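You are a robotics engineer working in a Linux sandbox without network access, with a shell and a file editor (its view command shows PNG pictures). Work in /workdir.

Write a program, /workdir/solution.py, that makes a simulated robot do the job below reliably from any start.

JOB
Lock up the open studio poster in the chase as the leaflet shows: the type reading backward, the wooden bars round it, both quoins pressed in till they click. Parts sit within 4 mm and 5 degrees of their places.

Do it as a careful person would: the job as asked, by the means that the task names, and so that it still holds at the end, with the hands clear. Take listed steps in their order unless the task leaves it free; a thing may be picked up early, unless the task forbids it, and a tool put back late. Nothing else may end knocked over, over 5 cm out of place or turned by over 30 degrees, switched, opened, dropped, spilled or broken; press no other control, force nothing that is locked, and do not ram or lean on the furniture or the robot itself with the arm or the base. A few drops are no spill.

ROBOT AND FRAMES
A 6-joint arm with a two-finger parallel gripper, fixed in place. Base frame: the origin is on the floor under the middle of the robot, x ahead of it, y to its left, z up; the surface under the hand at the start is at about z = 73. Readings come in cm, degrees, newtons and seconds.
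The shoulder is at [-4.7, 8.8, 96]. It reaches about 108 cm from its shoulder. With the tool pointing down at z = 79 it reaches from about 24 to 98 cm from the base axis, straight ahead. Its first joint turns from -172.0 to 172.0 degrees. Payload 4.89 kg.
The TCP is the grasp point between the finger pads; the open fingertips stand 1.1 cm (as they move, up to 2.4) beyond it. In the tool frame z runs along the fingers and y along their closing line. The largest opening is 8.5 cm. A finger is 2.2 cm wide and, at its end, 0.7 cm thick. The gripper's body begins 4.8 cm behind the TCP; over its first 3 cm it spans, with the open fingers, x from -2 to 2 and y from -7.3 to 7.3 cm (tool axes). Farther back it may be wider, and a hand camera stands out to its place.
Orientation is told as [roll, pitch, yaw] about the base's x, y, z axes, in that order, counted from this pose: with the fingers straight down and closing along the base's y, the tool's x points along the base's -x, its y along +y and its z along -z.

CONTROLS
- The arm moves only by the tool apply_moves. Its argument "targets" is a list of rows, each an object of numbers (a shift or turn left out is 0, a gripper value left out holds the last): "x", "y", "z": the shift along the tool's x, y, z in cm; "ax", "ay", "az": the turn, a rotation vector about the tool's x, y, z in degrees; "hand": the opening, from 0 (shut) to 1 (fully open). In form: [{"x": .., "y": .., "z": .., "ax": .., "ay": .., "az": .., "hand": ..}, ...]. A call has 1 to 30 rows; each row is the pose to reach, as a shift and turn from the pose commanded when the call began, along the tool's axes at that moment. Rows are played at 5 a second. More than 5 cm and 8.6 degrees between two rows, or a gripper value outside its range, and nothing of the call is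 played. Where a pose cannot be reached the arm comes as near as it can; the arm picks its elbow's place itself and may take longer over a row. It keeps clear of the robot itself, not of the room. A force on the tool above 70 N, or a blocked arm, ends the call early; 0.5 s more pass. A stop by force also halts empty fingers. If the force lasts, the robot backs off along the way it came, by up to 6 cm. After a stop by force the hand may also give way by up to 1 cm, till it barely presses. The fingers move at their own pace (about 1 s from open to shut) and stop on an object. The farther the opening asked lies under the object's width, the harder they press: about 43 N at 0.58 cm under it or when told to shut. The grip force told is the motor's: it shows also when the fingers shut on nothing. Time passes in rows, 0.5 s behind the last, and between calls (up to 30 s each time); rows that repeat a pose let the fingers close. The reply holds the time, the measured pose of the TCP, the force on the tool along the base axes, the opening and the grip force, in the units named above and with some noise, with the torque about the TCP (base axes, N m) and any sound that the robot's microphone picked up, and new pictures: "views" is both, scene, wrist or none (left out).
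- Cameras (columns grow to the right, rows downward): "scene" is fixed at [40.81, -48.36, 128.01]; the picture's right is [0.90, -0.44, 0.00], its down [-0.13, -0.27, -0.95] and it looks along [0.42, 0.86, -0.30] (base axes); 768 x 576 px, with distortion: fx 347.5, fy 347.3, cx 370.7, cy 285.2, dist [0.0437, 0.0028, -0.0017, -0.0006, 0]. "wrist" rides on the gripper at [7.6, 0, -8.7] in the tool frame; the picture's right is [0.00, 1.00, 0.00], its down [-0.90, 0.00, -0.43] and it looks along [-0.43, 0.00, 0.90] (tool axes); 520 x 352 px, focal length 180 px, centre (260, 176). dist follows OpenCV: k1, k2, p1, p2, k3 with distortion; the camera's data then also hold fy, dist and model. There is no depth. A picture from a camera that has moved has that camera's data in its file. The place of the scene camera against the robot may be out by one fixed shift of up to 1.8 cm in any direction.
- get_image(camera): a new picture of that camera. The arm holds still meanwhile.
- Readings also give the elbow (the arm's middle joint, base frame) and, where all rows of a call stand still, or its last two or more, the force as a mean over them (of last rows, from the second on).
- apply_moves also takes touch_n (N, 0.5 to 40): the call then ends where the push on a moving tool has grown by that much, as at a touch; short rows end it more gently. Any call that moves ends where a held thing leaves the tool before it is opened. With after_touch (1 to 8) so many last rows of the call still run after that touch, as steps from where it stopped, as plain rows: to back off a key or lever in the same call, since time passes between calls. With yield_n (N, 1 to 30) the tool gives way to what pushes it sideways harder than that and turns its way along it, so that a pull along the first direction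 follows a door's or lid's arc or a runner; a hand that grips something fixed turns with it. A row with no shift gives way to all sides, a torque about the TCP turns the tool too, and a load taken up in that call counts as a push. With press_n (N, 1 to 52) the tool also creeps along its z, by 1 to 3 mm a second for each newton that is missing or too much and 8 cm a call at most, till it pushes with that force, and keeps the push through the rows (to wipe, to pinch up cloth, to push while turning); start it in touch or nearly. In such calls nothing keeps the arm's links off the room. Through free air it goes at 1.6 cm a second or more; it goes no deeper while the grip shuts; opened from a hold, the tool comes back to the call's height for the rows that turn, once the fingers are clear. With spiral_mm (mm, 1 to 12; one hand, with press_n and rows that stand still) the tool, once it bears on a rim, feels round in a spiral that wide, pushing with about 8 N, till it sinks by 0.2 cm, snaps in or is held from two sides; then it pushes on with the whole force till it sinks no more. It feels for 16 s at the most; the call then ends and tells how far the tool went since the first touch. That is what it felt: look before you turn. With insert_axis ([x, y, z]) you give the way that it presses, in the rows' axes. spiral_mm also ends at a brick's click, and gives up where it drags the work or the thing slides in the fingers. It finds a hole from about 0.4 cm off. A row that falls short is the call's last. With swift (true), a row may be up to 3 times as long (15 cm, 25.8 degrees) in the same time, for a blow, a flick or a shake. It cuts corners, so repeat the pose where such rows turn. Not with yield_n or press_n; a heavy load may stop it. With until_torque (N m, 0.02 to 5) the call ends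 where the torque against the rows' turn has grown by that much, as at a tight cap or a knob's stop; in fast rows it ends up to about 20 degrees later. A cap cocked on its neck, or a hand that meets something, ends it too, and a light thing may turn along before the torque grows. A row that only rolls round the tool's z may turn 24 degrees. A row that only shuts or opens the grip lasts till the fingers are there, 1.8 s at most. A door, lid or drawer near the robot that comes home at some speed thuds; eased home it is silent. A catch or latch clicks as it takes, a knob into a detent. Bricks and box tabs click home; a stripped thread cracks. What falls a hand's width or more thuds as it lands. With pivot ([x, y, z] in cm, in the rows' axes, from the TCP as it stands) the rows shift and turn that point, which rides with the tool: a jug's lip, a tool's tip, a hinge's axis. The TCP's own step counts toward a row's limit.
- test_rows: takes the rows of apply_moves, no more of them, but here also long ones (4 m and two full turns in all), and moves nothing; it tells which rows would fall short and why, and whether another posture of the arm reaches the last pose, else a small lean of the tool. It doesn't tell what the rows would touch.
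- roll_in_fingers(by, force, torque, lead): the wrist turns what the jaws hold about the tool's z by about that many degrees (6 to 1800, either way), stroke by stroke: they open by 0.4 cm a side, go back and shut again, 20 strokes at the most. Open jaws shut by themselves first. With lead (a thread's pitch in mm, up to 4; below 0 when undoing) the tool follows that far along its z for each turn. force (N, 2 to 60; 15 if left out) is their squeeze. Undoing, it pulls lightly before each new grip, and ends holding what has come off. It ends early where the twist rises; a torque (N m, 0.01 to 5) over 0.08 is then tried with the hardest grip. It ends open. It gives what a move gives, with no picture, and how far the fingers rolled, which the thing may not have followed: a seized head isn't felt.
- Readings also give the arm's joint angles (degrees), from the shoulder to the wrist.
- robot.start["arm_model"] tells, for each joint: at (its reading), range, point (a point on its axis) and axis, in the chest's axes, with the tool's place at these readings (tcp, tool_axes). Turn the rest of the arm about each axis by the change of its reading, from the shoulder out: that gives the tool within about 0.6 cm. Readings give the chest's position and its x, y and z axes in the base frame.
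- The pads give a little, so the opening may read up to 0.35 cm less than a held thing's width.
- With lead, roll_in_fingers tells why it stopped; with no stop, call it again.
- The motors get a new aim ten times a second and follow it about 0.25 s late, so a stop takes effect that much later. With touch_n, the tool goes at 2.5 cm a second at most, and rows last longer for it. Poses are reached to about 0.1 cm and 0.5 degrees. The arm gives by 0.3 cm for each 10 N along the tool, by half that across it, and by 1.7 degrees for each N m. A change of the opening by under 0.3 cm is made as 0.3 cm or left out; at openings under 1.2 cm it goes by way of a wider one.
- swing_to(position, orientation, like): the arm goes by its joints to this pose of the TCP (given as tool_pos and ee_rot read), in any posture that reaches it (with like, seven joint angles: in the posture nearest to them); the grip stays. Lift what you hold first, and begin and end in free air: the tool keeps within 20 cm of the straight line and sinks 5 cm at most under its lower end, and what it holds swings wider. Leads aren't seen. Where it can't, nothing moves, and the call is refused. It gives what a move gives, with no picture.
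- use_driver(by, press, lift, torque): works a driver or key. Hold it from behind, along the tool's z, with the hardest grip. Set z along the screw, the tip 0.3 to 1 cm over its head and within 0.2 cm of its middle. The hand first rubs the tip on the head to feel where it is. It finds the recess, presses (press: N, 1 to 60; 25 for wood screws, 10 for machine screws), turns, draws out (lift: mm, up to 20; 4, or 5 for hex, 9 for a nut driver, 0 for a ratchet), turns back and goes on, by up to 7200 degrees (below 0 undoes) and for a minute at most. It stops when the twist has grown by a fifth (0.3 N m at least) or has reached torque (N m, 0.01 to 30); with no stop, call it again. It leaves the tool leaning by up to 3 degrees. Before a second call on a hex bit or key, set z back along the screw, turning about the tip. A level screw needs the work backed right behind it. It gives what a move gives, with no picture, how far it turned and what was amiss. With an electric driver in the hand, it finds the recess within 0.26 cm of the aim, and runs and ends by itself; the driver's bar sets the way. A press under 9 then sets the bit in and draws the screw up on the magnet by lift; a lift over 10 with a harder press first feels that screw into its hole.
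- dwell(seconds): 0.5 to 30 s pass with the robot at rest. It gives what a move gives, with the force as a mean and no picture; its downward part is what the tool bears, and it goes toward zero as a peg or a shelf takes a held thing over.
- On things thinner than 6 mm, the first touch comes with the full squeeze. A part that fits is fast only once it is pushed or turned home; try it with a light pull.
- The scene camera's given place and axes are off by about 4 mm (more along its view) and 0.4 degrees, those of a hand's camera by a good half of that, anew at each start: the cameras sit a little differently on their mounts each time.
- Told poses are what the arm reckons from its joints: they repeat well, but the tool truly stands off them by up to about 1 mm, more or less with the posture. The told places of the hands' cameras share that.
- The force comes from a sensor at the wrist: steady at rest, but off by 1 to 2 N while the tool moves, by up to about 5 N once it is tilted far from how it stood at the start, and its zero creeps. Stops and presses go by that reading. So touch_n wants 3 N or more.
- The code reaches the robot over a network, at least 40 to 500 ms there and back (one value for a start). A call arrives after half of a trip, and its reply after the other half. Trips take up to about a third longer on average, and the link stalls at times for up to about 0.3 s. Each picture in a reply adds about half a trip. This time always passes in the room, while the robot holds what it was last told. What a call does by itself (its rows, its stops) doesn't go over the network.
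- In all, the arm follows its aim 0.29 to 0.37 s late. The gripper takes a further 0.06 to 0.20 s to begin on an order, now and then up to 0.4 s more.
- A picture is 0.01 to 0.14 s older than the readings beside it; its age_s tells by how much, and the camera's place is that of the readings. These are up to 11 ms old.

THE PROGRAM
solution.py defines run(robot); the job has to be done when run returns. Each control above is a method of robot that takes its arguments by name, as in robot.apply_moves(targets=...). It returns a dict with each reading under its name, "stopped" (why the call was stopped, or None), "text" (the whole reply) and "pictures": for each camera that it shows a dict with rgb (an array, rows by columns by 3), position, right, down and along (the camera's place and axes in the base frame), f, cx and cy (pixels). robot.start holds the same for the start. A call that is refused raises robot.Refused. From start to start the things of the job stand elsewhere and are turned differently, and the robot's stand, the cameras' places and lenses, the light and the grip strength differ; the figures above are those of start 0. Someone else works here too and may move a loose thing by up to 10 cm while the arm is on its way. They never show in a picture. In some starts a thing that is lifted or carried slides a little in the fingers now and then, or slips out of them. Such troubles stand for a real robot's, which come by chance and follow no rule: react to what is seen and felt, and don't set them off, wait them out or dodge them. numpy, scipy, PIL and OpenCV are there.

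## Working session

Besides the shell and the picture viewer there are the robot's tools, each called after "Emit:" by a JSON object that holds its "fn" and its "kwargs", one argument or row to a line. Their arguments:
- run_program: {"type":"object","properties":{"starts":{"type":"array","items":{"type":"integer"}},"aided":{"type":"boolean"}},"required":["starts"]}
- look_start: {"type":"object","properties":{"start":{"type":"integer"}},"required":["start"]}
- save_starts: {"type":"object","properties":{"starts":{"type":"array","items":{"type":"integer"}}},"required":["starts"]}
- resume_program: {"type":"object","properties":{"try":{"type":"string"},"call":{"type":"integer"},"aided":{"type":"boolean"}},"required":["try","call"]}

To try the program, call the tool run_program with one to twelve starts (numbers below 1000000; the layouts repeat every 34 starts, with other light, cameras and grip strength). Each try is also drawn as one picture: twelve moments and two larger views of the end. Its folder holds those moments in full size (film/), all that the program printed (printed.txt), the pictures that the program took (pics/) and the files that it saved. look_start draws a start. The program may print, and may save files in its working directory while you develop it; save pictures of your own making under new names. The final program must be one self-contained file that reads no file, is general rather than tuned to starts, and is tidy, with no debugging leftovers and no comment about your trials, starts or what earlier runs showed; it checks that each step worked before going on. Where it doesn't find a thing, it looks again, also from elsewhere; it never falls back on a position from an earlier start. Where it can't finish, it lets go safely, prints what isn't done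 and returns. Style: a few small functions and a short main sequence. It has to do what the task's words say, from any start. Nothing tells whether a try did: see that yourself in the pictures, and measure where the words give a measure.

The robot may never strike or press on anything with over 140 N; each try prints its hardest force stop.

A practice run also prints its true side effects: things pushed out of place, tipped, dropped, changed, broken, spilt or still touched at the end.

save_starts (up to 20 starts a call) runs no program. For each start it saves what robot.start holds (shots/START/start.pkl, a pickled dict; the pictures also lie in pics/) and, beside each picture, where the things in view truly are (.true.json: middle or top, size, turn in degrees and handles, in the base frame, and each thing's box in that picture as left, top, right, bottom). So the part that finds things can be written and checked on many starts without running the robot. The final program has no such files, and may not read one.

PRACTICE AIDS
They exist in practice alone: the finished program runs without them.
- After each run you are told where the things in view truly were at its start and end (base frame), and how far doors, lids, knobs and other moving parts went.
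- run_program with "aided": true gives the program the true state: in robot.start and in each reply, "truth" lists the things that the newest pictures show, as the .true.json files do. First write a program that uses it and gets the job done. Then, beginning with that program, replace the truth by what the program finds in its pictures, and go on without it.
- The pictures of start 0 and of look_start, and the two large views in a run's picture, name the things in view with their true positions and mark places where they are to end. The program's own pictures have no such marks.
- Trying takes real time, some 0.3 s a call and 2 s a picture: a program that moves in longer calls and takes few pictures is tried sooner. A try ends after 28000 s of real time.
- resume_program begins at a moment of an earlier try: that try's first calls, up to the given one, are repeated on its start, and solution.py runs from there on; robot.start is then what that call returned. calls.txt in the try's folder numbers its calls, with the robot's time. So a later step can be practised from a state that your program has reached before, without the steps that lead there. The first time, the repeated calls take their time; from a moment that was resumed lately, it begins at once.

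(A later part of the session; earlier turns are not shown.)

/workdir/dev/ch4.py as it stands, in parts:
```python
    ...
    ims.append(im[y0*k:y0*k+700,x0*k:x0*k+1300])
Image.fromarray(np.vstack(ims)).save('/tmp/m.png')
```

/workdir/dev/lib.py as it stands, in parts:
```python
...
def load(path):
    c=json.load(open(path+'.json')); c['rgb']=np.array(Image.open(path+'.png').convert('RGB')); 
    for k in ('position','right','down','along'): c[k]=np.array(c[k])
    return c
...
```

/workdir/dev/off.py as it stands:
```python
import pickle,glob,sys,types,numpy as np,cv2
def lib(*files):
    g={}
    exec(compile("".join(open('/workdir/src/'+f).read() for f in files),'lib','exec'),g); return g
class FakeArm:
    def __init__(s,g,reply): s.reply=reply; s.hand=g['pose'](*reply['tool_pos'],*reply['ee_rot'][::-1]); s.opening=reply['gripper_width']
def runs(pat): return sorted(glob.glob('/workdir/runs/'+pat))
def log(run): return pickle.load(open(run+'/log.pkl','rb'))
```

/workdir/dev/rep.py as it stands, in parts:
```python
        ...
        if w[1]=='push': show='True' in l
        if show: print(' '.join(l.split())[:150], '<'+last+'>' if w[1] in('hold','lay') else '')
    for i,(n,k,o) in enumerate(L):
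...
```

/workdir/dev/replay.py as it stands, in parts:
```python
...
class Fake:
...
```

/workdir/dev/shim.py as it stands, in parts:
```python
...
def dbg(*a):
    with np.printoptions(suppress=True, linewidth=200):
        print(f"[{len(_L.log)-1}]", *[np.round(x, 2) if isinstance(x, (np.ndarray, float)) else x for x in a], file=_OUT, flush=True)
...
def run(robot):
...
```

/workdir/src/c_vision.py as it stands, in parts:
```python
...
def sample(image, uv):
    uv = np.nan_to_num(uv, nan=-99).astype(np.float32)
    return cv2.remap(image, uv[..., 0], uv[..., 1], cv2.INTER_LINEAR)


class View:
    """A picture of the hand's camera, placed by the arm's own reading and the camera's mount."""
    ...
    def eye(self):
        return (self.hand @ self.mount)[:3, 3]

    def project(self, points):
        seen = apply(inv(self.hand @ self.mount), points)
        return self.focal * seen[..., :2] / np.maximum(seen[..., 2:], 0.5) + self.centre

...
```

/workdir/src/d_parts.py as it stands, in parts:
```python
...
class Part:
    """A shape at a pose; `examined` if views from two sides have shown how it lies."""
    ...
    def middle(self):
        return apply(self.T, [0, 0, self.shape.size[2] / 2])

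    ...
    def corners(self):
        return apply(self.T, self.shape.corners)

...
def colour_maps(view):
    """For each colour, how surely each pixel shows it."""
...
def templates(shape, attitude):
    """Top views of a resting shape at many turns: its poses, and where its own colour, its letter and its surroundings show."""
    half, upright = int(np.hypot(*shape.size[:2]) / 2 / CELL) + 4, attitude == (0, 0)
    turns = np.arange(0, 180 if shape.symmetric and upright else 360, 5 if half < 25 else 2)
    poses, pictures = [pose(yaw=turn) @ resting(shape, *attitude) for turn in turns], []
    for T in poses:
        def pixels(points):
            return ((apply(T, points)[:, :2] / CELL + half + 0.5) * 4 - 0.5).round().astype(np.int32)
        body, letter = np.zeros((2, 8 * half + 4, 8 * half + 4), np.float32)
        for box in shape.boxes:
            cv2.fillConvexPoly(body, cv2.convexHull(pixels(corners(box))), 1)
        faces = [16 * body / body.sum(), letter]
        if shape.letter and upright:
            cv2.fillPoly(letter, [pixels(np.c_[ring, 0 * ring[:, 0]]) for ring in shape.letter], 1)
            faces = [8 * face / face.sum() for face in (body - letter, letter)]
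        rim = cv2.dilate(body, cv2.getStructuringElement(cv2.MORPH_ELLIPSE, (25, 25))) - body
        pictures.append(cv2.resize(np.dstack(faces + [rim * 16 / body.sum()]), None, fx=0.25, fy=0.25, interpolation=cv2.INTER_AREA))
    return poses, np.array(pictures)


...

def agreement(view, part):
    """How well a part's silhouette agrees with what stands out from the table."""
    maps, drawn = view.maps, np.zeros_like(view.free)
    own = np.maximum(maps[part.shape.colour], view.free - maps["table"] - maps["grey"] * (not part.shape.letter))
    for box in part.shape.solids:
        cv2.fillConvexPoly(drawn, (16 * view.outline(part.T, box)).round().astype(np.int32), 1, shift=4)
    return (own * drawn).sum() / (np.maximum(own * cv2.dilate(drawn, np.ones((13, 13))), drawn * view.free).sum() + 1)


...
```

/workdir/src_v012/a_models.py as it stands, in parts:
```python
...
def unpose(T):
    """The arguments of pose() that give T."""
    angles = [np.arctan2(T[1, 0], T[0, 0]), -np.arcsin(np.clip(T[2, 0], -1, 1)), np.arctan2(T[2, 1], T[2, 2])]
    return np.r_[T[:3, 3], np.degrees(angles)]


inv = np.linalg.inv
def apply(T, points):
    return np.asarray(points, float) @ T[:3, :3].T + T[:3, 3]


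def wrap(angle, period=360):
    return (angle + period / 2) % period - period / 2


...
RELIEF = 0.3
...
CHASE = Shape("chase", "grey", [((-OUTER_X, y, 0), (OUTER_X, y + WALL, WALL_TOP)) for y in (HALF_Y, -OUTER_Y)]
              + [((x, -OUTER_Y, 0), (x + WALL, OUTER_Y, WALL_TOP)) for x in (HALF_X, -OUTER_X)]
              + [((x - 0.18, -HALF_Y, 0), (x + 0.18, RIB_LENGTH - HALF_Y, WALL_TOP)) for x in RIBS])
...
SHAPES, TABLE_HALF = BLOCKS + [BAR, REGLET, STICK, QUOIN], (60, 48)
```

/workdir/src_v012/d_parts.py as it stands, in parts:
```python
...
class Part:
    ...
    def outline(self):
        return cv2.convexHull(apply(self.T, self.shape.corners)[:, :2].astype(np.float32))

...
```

```bash
cd /workdir && sed -i "s/if show: print(' '.join(l.split())\[:150\]/if w[1]=='grab' and w[2:6].count('fetch'): show=True\n        if show: print(' '.join(l.split()).replace(', ',' ').replace(\"'\",'')[:170]/" dev/rep.py && python dev/rep.py runs/016_start6 runs/016_start12 runs/016_start13
```

```text
== runs/016_start6 270 calls Stopped: the letter E could not be put in. Not done: set upper line, set reglet, set lower line, set bottom bar, set sticks, set quoins, check forme | cpu 64
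[28] NOTE drop furniture bar [11. 8.7 3.3 33. ] 
[28] TROUBLE induced drop 
[33] examine furniture bar [[19.9 9.4 -0.6 86.2 -0.0 0.0] [13.6 9.0 1.3 -138.2 -0.6 0.1]] [T(0.03 -0.11 -0.2 tilt 0 z 73.0) T(0.11 -0.15 0.1 tilt 2 z 74.6)] 
[34] grab furniture bar fetch [13.64 8.97 4.67 41.82 0.63 -0.12] T(0.13 -0.14 0.1 tilt 2 z 74.6) 
[60] TROUBLE the star did not come up stopped in row 3: the held thing left the tool; the commande 
[65] examine star [[-30.8 9.0 -0.6 116.2 -0.0 0.0] [-25.8 20.2 2.2 -26.9 51.7 -98.3]] [T(0.07 -0.07 -0.2 tilt 0 z 73.0) T(1.81 0.76 -52.1 tilt 0 z 73.0)] 
[67] not confirmed star [(letter S -33.8 19.8 150.3 0.0) (star -30.9 9.0 116.6 0.0) (letter O -24.9 22.8 101.2 0.0) (letter N -12.2 15.9 53.7 0.0)] 
[83] TROUBLE the fingers missed the letter N 
[88] examine letter N [[-5.3 19.2 -0.6 53.5 -0.0 0.0]] [T(0.07 -0.06 0.4 tilt 0 z 73.0)] 
[94] NOTE drop letter N [-5.2 11.2 3.3 25.9] 
[94] TROUBLE induced drop 
[99] examine letter N [[-5.2 14.4 -0.6 -141.2 -0.0 0.0]] [T(0.12 -0.06 0.1 tilt 0 z 73.0)] 
[116] NOTE drop letter E [-7.2 -6.1 3.3 83.2] 
[116] TROUBLE induced drop 
[121] examine letter E [[-8.9 1.5 2.7 178.9 -9.0 97.7]] [T(0.93 0.89 1.1 tilt 0 z 73.6)] 
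[122] not confirmed letter E [(letter E -8.8 1.5 178.2 97.7)] 
[123] not confirmed letter E [(letter I -19.2 8.1 88.7 0.0)] 
[131] survey 15 [D I O O P S T U fur quo quo r reg sid sid] 
[139] survey 15 [D I O O P S T U fur quo quo r reg sid sid] 
[147] survey 15 [D I O O P S T U fur quo quo r reg sid sid] 
[147] TROUBLE no letter E was found within reach 
[152] examine letter E [] [] 
[160] survey 15 [D I O O P S T U fur quo quo r reg sid sid] 
[168] survey 15 [D I O O P S T U fur quo quo r reg sid sid] 
[176] survey 15 [D I O O P S T U fur quo quo r reg sid sid] 
[176] TROUBLE no letter E was found within reach 
[181] examine letter E [] [] 
[189] survey 15 [D I O O P S T U fur quo quo r reg sid sid] 
[197] survey 15 [D I O O P S T U fur quo quo r reg sid sid] 
[205] survey 15 [D I O O P S T U fur quo quo r reg sid sid] 
[205] TROUBLE no letter E was found within reach 
[210] examine letter E [] [] 
[218] survey 15 [D I O O P S T U fur quo quo r reg sid sid] 
[226] survey 15 [D I O O P S T U fur quo quo r reg sid sid] 
[234] survey 15 [D I O O P S T U fur quo quo r reg sid sid] 
[234] TROUBLE no letter E was found within reach 
[239] examine letter E [] [] 
[247] survey 15 [D I O O P S T U fur quo quo r reg sid sid] 
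[255] survey 15 [D I O O P S T U fur quo quo r reg sid sid] 
[263] survey 15 [D I O O P S T U fur quo quo r reg sid sid] 
[263] TROUBLE no letter E was found within reach 
[268] examine letter E [] [] 
== runs/016_start12 426 calls Stopped: the letter U could not be put in. Not done: set lower line, set bottom bar, set sticks, set quoins, check forme | cpu 65
[28] NOTE drop furniture bar [ 5.9 7.2 3.4 17.2] 
[28] TROUBLE induced drop 
[33] examine furniture bar [[8.0 6.6 1.0 -161.5 5.4 0.2]] [T(-0.02 -0.06 0.6 tilt 5 z 73.6)] 
[34] grab furniture bar fetch [ 7.69 6.45 4.4 18.45 -5.42 -0.15] T(0.02 -0.07 0.6 tilt 5 z 73.6) 
[94] NOTE drop letter P [-10. 9.5 3.3 43.2] 
[94] TROUBLE induced drop 
[99] examine letter P [[-10.6 10.7 0.8 48.8 20.3 -19.4]] [T(0.04 0.08 0.3 tilt 30 z 72.9)] 
[100] grab letter P fetch [-10.89 11.75 3.21 52.32 10.88 -18.48] T(0.04 0.08 0.1 tilt 30 z 72.9) 
[156] grab reglet fetch [ 21.89 19.98 2.38 85.81 -10. 0. ] T(-0.33 -0.22 0.3 tilt 0 z 73.0) 
[172] NOTE drop reglet [ 8.4 -0.6 3.4 23.2] 
[172] TROUBLE induced drop 
[177] examine reglet [[11.0 -0.3 1.1 -149.7 6.0 -0.1]] [T(0.06 -0.02 -0.2 tilt 7 z 73.6)] 
[178] grab reglet fetch [10.68 -0.45 4.1 30.36 -5.98 0.08] T(0.08 -0.03 -0.3 tilt 7 z 73.6) 
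[181] TROUBLE the fingers met something on their way to the reglet 
[186] examine reglet [[11.0 -0.3 1.1 -149.6 6.0 -0.1]] [T(0.04 -0.01 -0.3 tilt 7 z 73.6)] 
[187] grab reglet fetch [10.68 -0.44 4.09 30.37 -6. 0.14] T(0.08 -0.04 -0.3 tilt 7 z 73.6) 
[190] TROUBLE the fingers met something on their way to the reglet 
[195] examine reglet [[11.0 -0.3 1.0 -149.7 5.9 0.0]] [T(0.04 -0.03 -0.3 tilt 7 z 73.6)] 
[196] grab reglet fetch [10.69 -0.44 4.04 30.37 -5.88 0. ] T(0.08 -0.03 -0.3 tilt 7 z 73.6) 
[199] TROUBLE the fingers met something on their way to the reglet 
[204] examine reglet [[11.0 -0.3 1.0 -149.7 6.2 0.1]] [T(0.08 -0.02 -0.3 tilt 7 z 73.6)] 
[205] grab reglet fetch [10.65 -0.46 4.05 30.34 -6.23 -0.08] T(0.11 -0.03 -0.3 tilt 7 z 73.6) 
[239] hold 0.7 [-0.16 0.01 -0.06] 0.71 [ 0.03 -0.27 0.16] 5.0 <letter O>
[272] NOTE drop letter U [-8.9 -4.7 3.4 45.4] 
[272] TROUBLE induced drop 
[277] examine letter U [[-10.5 -6.2 2.5 -122.6 68.1 171.7] [-5.6 1.3 4.0 91.7 7.0 87.9]] [T(-0.71 -0.10 162.7 tilt 44 z 73.5) ] 
[278] not confirmed letter U [] 
[279] not confirmed letter U [(letter S -5.0 -18.6 53.3 0.0)] 
[287] survey 7 [S T fur quo quo sid sid] 
[295] survey 7 [S T fur quo quo sid sid] 
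[303] survey 7 [S T fur quo quo sid sid] 
[303] TROUBLE no letter U was found within reach 
[308] examine letter U [] [] 
[316] survey 7 [S T fur quo quo sid sid] 
[324] survey 7 [S T fur quo quo sid sid] 
[332] survey 7 [S T fur quo quo sid sid] 
[332] TROUBLE no letter U was found within reach 
[337] examine letter U [] [] 
[345] survey 7 [S T fur quo quo sid sid] 
[353] survey 7 [S T fur quo quo sid sid] 
[361] survey 7 [S T fur quo quo sid sid] 
[361] TROUBLE no letter U was found within reach 
[366] examine letter U [] [] 
[374] survey 7 [S T fur quo quo sid sid] 
[382] survey 7 [S T fur quo quo sid sid] 
[390] survey 7 [S T fur quo quo sid sid] 
[390] TROUBLE no letter U was found within reach 
[395] examine letter U [] [] 
[403] survey 7 [S T fur quo quo sid sid] 
[411] survey 7 [S T fur quo quo sid sid] 
[419] survey 7 [S T fur quo quo sid sid] 
[419] TROUBLE no letter U was found within reach 
[424] examine letter U [] [] 
== runs/016_start13 238 calls Stopped: the letter P could not be put in. Not done: set upper line, set reglet, set lower line, set bottom bar, set sticks, set quoins, check forme | cpu 52
[72] NOTE drop letter P [-13.7 5.7 3.3 34.1] 
[72] TROUBLE induced drop 
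[77] examine letter P [[-17.6 4.9 1.0 -170.0 -90.0 0.0] [-8.8 4.5 3.5 179.8 0.7 101.0]] [T(-0.02 0.02 -176.9 tilt 90 z 73.0) T(-1.34 -1.12 -179.8 tilt 0 z 73.6)] 
[78] not confirmed letter P [(letter P -8.6 4.3 178.6 101.0)] 
[79] not confirmed letter P [] 
[91] not confirmed letter P [(letter S -20.3 16.3 -150.4 0.0) (letter T -23.8 -3.1 -98.3 0.0)] 
[99] survey 14 [D D I O S T U fur quo quo r reg sid sid] 
[107] survey 14 [D I O O S T U fur quo quo r reg sid sid] 
[115] survey 14 [D I O O S T U fur quo quo r reg sid sid] 
[115] TROUBLE no letter P was found within reach 
[120] examine letter P [] [] 
[128] survey 14 [D I O O S T U fur quo quo r reg sid sid] 
[136] survey 14 [D I O O S T U fur quo quo r reg sid sid] 
[144] survey 14 [D I O O S T U fur quo quo r reg sid sid] 
[144] TROUBLE no letter P was found within reach 
[149] examine letter P [] [] 
[157] survey 14 [D I O O S T U fur quo quo r reg sid sid] 
[165] survey 14 [D I O O S T U fur quo quo r reg sid sid] 
[173] survey 14 [D I O O S T U fur quo quo r reg sid sid] 
[173] TROUBLE no letter P was found within reach 
[178] examine letter P [] [] 
[186] survey 14 [D I O O S T U fur quo quo r reg sid sid] 
[194] survey 14 [D I O O S T U fur quo quo r reg sid sid] 
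[202] survey 14 [D I O O S T U fur quo quo r reg sid sid] 
[202] TROUBLE no letter P was found within reach 
[207] examine letter P [] [] 
[215] survey 14 [D D I O S T U fur quo quo r reg sid sid] 
[223] survey 14 [D I O O S T U fur quo quo r reg sid sid] 
[231] survey 14 [D I O O S T U fur quo quo r reg sid sid] 
[231] TROUBLE no letter P was found within reach 
[236] examine letter P [] [] 
```

```bash
cd /workdir && cat > dev/pics.py <<'E'
from off import *
from PIL import Image
cols=int(sys.argv[1]); sc=float(sys.argv[2]); ims=[]
for a in sys.argv[3:]:
    run,*calls=a.split(':'); L=log(runs(run)[0])
    for i in map(int,calls):
        while 'wrist' not in L[i][2].get('pictures',{}): i-=1
        im=cv2.resize(L[i][2]['pictures']['wrist']['rgb'][:290],None,fx=sc,fy=sc,interpolation=cv2.INTER_CUBIC); cv2.putText(im,run[-2:]+':'+str(i),(3,15),0,.5,(255,255,0)); ims.append(im)
while len(ims)%cols: ims.append(0*ims[0])
Image.fromarray(np.vstack([np.hstack(ims[i:i+cols]) for i in range(0,len(ims),cols)])).save('/tmp/m.png')
E
python dev/pics.py 3 1 016_start6:119:120:121 016_start12:275:276:277 016_start13:75:76:77 016_start12:175:176:178
```

```text
(no output)
```

View /tmp/m.png

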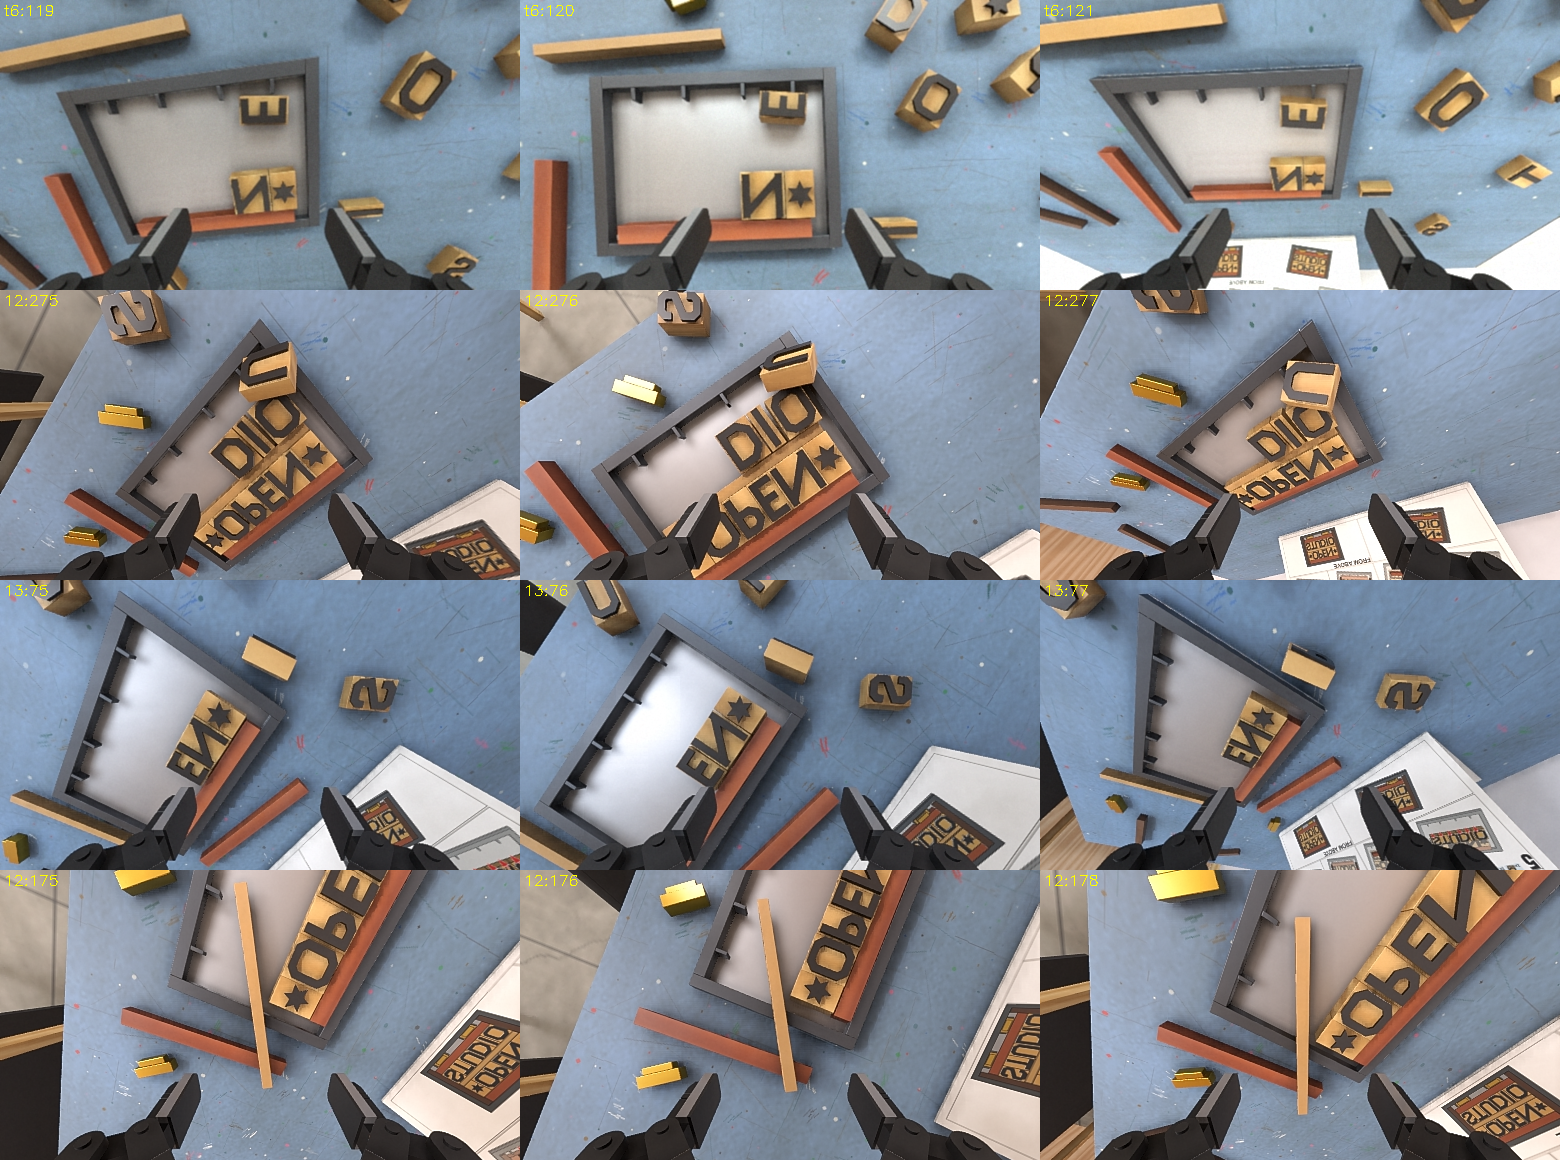

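```bash
cd /workdir && cp -r src src_v016 && cat dev/ex4.py && python - <<'E'
p='src/d_parts.py'; s=open(p).read()
i=s.index('def agreement(')
s=s[:i].rstrip()+'''


# ---------------------------------------------------------------- finding a part that may lie anyhow

@functools.cache
def skin(shape):
    """Points spread over a shape's surface, the area round each as an outward vector, and which of them are inked."""
    points, areas = [], []
    for box, axis, side in itertools.product(shape.boxes, range(3), (0, 1)):
        counts = np.where(np.arange(3) == axis, 1, np.ceil((box[1] - box[0]) / (shape.size.prod() ** (1 / 3) / 6))).astype(int)
        cell = (box[1] - box[0]) / counts
        for index in np.ndindex(*counts):
            point = box[0] + cell * (index + np.where(np.arange(3) == axis, side, 0.5))
            if sum(np.all((low - 0.01 < point) & (point < high + 0.01)) for low, high in shape.boxes) == 1:
                points.append(point)
                areas.append(np.eye(3)[axis] * (2 * side - 1) * cell.prod() / cell[axis])
    inked = np.array([area[2] > 0 and sum(cv2.pointPolygonTest(ring.astype(np.float32), (x, y), False) > 0 for ring in shape.letter) == 1
                      for (x, y, _), area in zip(points, areas)])
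    flanks = (shape.signs < 0) & (shape.faces_b[:, 2] > 0)
    return (np.vstack([points + inked[:, None] * [0, 0, RELIEF], shape.points[flanks] - [0, 0, RELIEF / 2]]),
            np.vstack([areas, shape.faces_a[flanks] * RELIEF / 3]), np.r_[inked, np.ones(flanks.sum(), bool)])


def explained(view, parts):
    """How well each pixel is accounted for by the table, the grey chase and some known parts."""
    names = ["table", "ink", "wood", "red", "brown", "brass"]
    drawn = np.zeros(view.free.shape, np.uint8)
    for part in sorted(parts, key=lambda part: -np.linalg.norm(part.middle - view.eye)):
        for box in part.shape.boxes if part.shape.colour in names else ():
            cv2.fillConvexPoly(drawn, view.outline(part.T, box).round().astype(np.int32), names.index(part.shape.colour))
        for z in (0, RELIEF) if part.shape.letter and part.T[:3, 2] @ (view.eye - part.middle) > 0 else ():
            rings = [view.project(apply(part.T, np.insert(ring, 2, part.shape.size[2] + z, 1))) for ring in part.shape.letter]
            cv2.fillPoly(drawn, [ring.round().astype(np.int32) for ring in rings], 1)
    maps = dict(view.maps, table=view.maps["table"] + view.maps["grey"])
    return np.minimum(sum(maps[name] * cv2.dilate(np.float32(drawn == i), np.ones((3, 3))) for i, name in enumerate(names)), 1)


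class Search:
    """Weighs many poses of a shape at once by what they add to the known things in some views."""

    def __init__(self, views, shape, others, level):
        self.views, self.shape, self.origin = views, shape, views[0].eye[:2] - 60
        self.gains = [[view.maps[name] - known for name in (shape.colour, "ink")] for view in views for known in [explained(view, others)]]
        self.floor = np.full((600, 600), level, np.float32)
        tops = [apply(part.T, corners(box)) for part in others for box in part.shape.solids]
        for top in sorted(tops, key=lambda top: top[:, 2].max()):
            cv2.fillConvexPoly(self.floor, cv2.convexHull(((top[:, :2] - self.origin) * 5).round().astype(np.int32)), top[:, 2].max())
        self.floor = cv2.erode(self.floor, np.ones((3, 3)))

    def settle(self, turns, middles):
        """The poses in which the shape, turned so and with its middle over these points, touches what is below."""
        poses = np.tile(np.eye(4), (len(turns), 1, 1))
        poses[:, :3, :3], poses[:, :2, 3] = turns, middles - turns[:, :2, 2] * self.shape.size[2] / 2
        points = poses[:, :3] @ np.insert(np.vstack([skin(self.shape)[0][::2], self.shape.corners]), 3, 1, 1).T
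        poses[:, 2, 3] = (sample(self.floor, (points[:, :2].transpose(0, 2, 1) - self.origin) * 5) - points[:, 2]).max(1)
        return poses

    def weigh(self, poses):
        """The area in square cm that each pose accounts for anew, less the area where the views speak against it."""
        (points, areas, inked), total = skin(self.shape), 0
        for view, (plain, ink) in zip(self.views, self.gains):
            relative = (inv(view.hand @ view.mount) @ poses)[:, :3].astype(np.float32)
            seen = relative @ np.insert(points, 3, 1, 1).T.astype(np.float32)
            facing = np.maximum(-(seen * (relative[..., :3] @ areas.T.astype(np.float32))).sum(1), 0) / np.linalg.norm(seen, axis=1)
            uv = (view.focal * seen[:, :2] / seen[:, 2:]).transpose(0, 2, 1) + view.centre.astype(np.float32)
            total = total + (facing * np.where(inked, sample(ink, uv), sample(plain, uv))).sum(1)
        return total / len(self.views)

    def best_poses(self, point, radius):
        """Try poses at random round a point, then ever nearer to the best of them."""
        random, cube = np.random.default_rng(0), Rotation.create_group("O").as_matrix()

        def varied(turns, sway, spin, flips):
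            flipped = np.where(random.random((len(turns), 1, 1)) < flips, turns @ random.choice(cube, len(turns)), turns)
            return Rotation.from_rotvec(random.normal(size=(len(turns), 3)) * [sway, sway, spin]).as_matrix() @ flipped
        reach = 2 / np.linalg.norm(self.shape.size)
        poses = self.settle(varied(np.tile(np.eye(3), (5000, 1, 1)), reach, 9, 0.5), point[:2] + random.uniform(-radius, radius, (5000, 2)))
        scores = self.weigh(poses)
        for count, step in zip((160, 160, 100, 60, 40, 30, 20, 12, 8, 8), np.geomspace(0.8, 0.08, 10)):
            parents = np.repeat(poses[np.argsort(-scores)[:count]], 2400 // count, axis=0)
            middles = parents[:, :2, 3] + parents[:, :2, 2] * self.shape.size[2] / 2 + random.normal(0, step, (len(parents), 2))
            poses = self.settle(varied(parents[:, :3, :3], step * reach, step * reach, 0.2), middles)
            poses[::2400 // count] = parents[::2400 // count]
            scores = self.weigh(poses).reshape(count, -1)
            poses, scores = poses.reshape(count, -1, 4, 4)[np.arange(count), scores.argmax(1)], scores.max(1)
        return poses

    def levelled(self, T):
        """The pose nearest to T in which the shape lies flat on one of its faces."""
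        k = abs(T[2, :3]).argmax()
        righted = Rotation.align_vectors([[0, 0, np.sign(T[2, k])]], [T[:3, k]])[0].as_matrix() @ T[:3, :3]
        return self.settle(righted[None], Part(self.shape, T).middle[None, :2])[0]


def locate_part(views, shape, point, radius, others, level):
    """The part of a shape that views from several sides show round a point, on the table or on other things, or None."""
    search, fitted = Search(views, shape, others, level), []
    for T in search.best_poses(point, radius):
        for part, fit, bonus in ((Part(shape, search.levelled(T)), fit_lying, 0.1), (Part(shape, T), fit_freely, 0)):
            share, gain = fit(views, part), search.weigh(part.T[None])[0] / shape.size[:2].prod()
            fitted.append((share + gain + bonus, share, gain, part))
    _, share, gain, part = max(fitted, key=lambda fit: fit[0])
    dbg("fits", [(round(float(s), 2), round(float(g), 2), unpose(p.T).round(1).tolist()) for _, s, g, p in sorted(fitted, key=lambda f: -f[0])[:3]])
    return part if share > 0.4 and gain > 0.15 else None
'''
open(p,'w').write(s)
E
```

```text
from off import *
import time
G=lib('a_models.py','b_arm.py','c_vision.py','d_parts.py'); G['dbg']=lambda *a:0; globals().update(G)
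ALL=SHAPES+[CHASE]; S={s.name:s for s in SHAPES}
for run in runs(sys.argv[1]):
  L=log(run); st=pickle.load(open(sorted(glob.glob(run+'/state*.pkl'))[-1],'rb'))[1]; out=[]
  for l in [l for l in open(run+'/dbg.txt') if 'examine ' in l and '[[' in l][:8]:
    i=int(l[1:l.index(']')]); idx=[j for j in range(i,i-8,-1) if 'wrist' in L[j][2].get('pictures',{})][:2]; vs=[]
    for j in idx:
        v=View(FakeArm(G,L[j][2]),st['mount']); v.white=st['white']; v.maps=colour_maps(v); vs.append(v)
    s=S[l[l.index('examine')+8:l.index(' [[')]]
    n=eval(l[l.index('[['):l.index(']]')+2])[0]; T=st['chase']@pose(*n); t=time.time()
    f=locate_parts(vs,s,(T[:3,3],4),st['table'],[Part(ALL[k],T) for k,T in st['fixed']])
    out.append('%d %s %s %.0fs'%(i,s.name[-3:],[unpose(inv(st['chase'])@p.T)[2:].round(1).tolist() for p in f],time.time()-t))
  print(run[-7:],'; '.join(out))
```

```bash
cd /workdir/dev && cat > exev.py <<'E'
from replay import *
import io,contextlib
def exams(run):
    f=run+'/exams.pkl'
    if not os.path.exists(f):
        g={}; exec(compile(open(run+'/solution.py').read(),'sol','exec'),g)
        L=log(run); r=Fake(L); d=os.getcwd(); os.chdir(tempfile.mkdtemp()); ev=[]
        old=g['Bench'].examine
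        def ex(b,shape,point,radius,*a,**k):
            pk=lambda l:[(p.shape.name,p.T.copy()) for p in l]
            e=dict(shape=shape.name,point=np.array(point),radius=radius,fixed=pk(b.fixed),loose=pk(b.loose),mount=b.mount,white=b.white,chase=b.chase,table=b.table,first=r.i)
            ev.append(e); o=old(b,shape,point,radius,*a,**k); e['last']=r.i; e['found']=pk([p for p in b.loose if p.shape is shape and p.examined]); return o
        g['Bench'].examine=ex; g['_pk']=types.SimpleNamespace(dump=lambda *a:None)
        with contextlib.redirect_stdout(io.StringIO()): g['run'](r)
        os.chdir(d); pickle.dump([e for e in ev if 'last' in e],open(f,'wb'))
    return pickle.load(open(f,'rb'))
E
cat > ex5.py <<'E'
from exev import *
import time
from PIL import Image
from multiprocessing import Pool
G=lib('a_models.py','b_arm.py','c_vision.py','d_parts.py'); FITS=[]; G['dbg']=lambda *a:FITS.append(a[1]); globals().update(G)
np.set_printoptions(suppress=True,precision=1,linewidth=200)
S={s.name:s for s in SHAPES+[CHASE]}
def job(run):
    L=log(run); out=[]; ims=[]
    for e in exams(run):
        if len(sys.argv)>2 and not eval(sys.argv[2]): continue
        vs=[]
        for j in range(e['first'],e['last']+1):
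            if 'wrist' in L[j][2].get('pictures',{}) and (j>e['first'] or e['radius']>10):
                v=View(FakeArm(G,L[j][2]),e['mount']); v.white=e['white']; v.maps=colour_maps(v); vs.append(v)
        vs=vs[-3:]
        s=S[e['shape']]; others=[Part(S[n],T) for n,T in e['fixed']]+[Part(S[n],T) for n,T in e['loose'] if n!=s.name]
        t=time.process_time(); p=locate_part(vs,s,e['point'],e['radius'],others,e['table']); t=time.process_time()-t
        loc=lambda T:unpose(inv(e['chase'])@T)
        txt=f"{run[-11:]} {e['last']} {s.name[-5:]} {t:.1f}s {FITS[-1][0][:2]} "+(str(loc(p.T)) if p else 'None')
        tr=L[e['last']][2].get('truth')
        if p and tr:
            k=min(tr,key=lambda k:np.hypot(*(np.array(k['centre'][:2])-p.middle[:2]))); txt+=' T %.2f tilt %s/%.0f'%(np.linalg.norm(np.array(k['centre'])-p.corners.mean(0)),k['tilt'],np.degrees(np.arccos(min(1,p.T[2,2]))))
        if p and e['found']:
            d=min((inv(T)@p.T for _,T in e['found']),key=lambda d:np.linalg.norm(d[:3,3])); a=unpose(d)
            if s.symmetric: a[3]=wrap(a[3],180)
            txt+=' same' if np.linalg.norm(a[:3])<.15 and abs(a[3:]).max()<3 else ' DIFF %s'%a
        elif e['found']: txt+=' OLD FOUND'
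        out.append(txt)
        if 'same' not in txt:
          for v in (vs*2)[:3]:
            c=v.project(p.middle if p else np.r_[e['point'][:2],e['table']+1]); r=43 if s.size[0]<10 and p else 130; k=260/(2*r)
            im=cv2.resize(cv2.getRectSubPix(v.rgb,(2*r,2*r),(float(c[0]),float(c[1]))),None,fx=k,fy=k,interpolation=cv2.INTER_CUBIC).clip(0,255).astype(np.uint8)
            if p:
                eye=apply(inv(p.T),v.eye); vis=(((eye-s.points)*s.faces_a).sum(1)>0)|(((eye-s.points)*s.faces_b).sum(1)>0)
                for a in v.project(p.points[vis&((s.signs>0)|(s.faces_b[:,2]>0)&(eye[2]>2))]): cv2.circle(im,tuple(((a-c+r)*k-.5).round().astype(int)),1,(0,255,0),-1)
            cv2.putText(im,f"{run[-2:]}:{e['last']}",(3,15),0,.5,(255,255,0)); ims.append(im)
    return out,ims
R=Pool(2).map(job,[r for p in sys.argv[1].split(',') for r in runs(p)],1)
for o,_ in R:
    for l in o:
        if 'same' not in l: print(l)
print(sum('same' in l for o,_ in R for l in o),'same; least',sorted(l.split('s (')[1].split(')')[0] for o,_ in R for l in o if 'same' in l)[:4],sorted(l.split('s (')[1].split(')')[0].split(', ')[1] for o,_ in R for l in o if 'same' in l)[:4])
ims=[i for _,l in R for i in l][:48]
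while len(ims)%6: ims.append(0*ims[0])
if ims: Image.fromarray(np.vstack([np.hstack(ims[i:i+6]) for i in range(0,len(ims),6)])).save('/tmp/m.png')
E
OMP_NUM_THREADS=1 python ex5.py '016_*' "e['found'] or e['last'] in (152,308,120)"
```

```text
016_start12 177 eglet 1.6s (0.97, 0.78) [11.  -0.3  1.1 30.4 -6.2 -3.7] T 0.08 tilt 7/7 DIFF [ 0.   0.1  0.   0.1 -0.2 -3.8]
016_start12 277 ter U 1.3s (0.66, 0.48) [-10.5  -5.1   1.9  38.8 -36.   29.5] T 0.29 tilt 44/45 DIFF [   0.2    0.4    1.2 -158.6  -26.6 -179.3]
016_start12 308 ter U 0.9s (0.33, -0.03) None
016_start13 77 ter P 1.3s (0.65, 0.6) [ -15.7    5.2    1.  -159.7  -90.    26.4] T 0.04 tilt 90/90 DIFF [   0.    -0.     2.     0.    -0.  -179.9]
016_start13 120 ter P 0.9s (0.0, -0.0) None
016_start14 540 quoin 1.2s (0.6, 0.89) [  3.3 -14.9   0.1 142.9  -0.5   7.6] T 9.71 tilt 0/8 DIFF [ -0.1  -0.1   0.8   0.5   1.2 -82.4]
016_start14 583 quoin 1.1s (0.52, 0.92) [ 20.4 -16.7  -0.3 122.2  -0.3  -4.8] T 18.77 tilt 0/5 DIFF [ -0.   -0.5   0.9   0.3   1.5 -94.8]
/016_start6 33 e bar 1.5s (0.86, 0.93) [ 19.9   9.4   1.   86.2   0.  180. ] T 0.12 tilt 0/180 DIFF [ -0.   -0.    1.6   0.    0.  180. ]
/016_start6 121 ter E 1.3s (0.72, 0.61) [-7.6 -5.6  0.1 83.7 -0.4  0.1] T 0.09 tilt 0/0 DIFF [ -1.8  -3.3  -6.7 120.1 -79.8 141.4]
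/016_start6 152 ter E 0.9s (0.42, -0.03) None
21 same; least ['0.71, 0.41', '0.71, 0.66', '0.73, 0.65', '0.74, 0.93'] ['0.38', '0.41', '0.42', '0.56']
```

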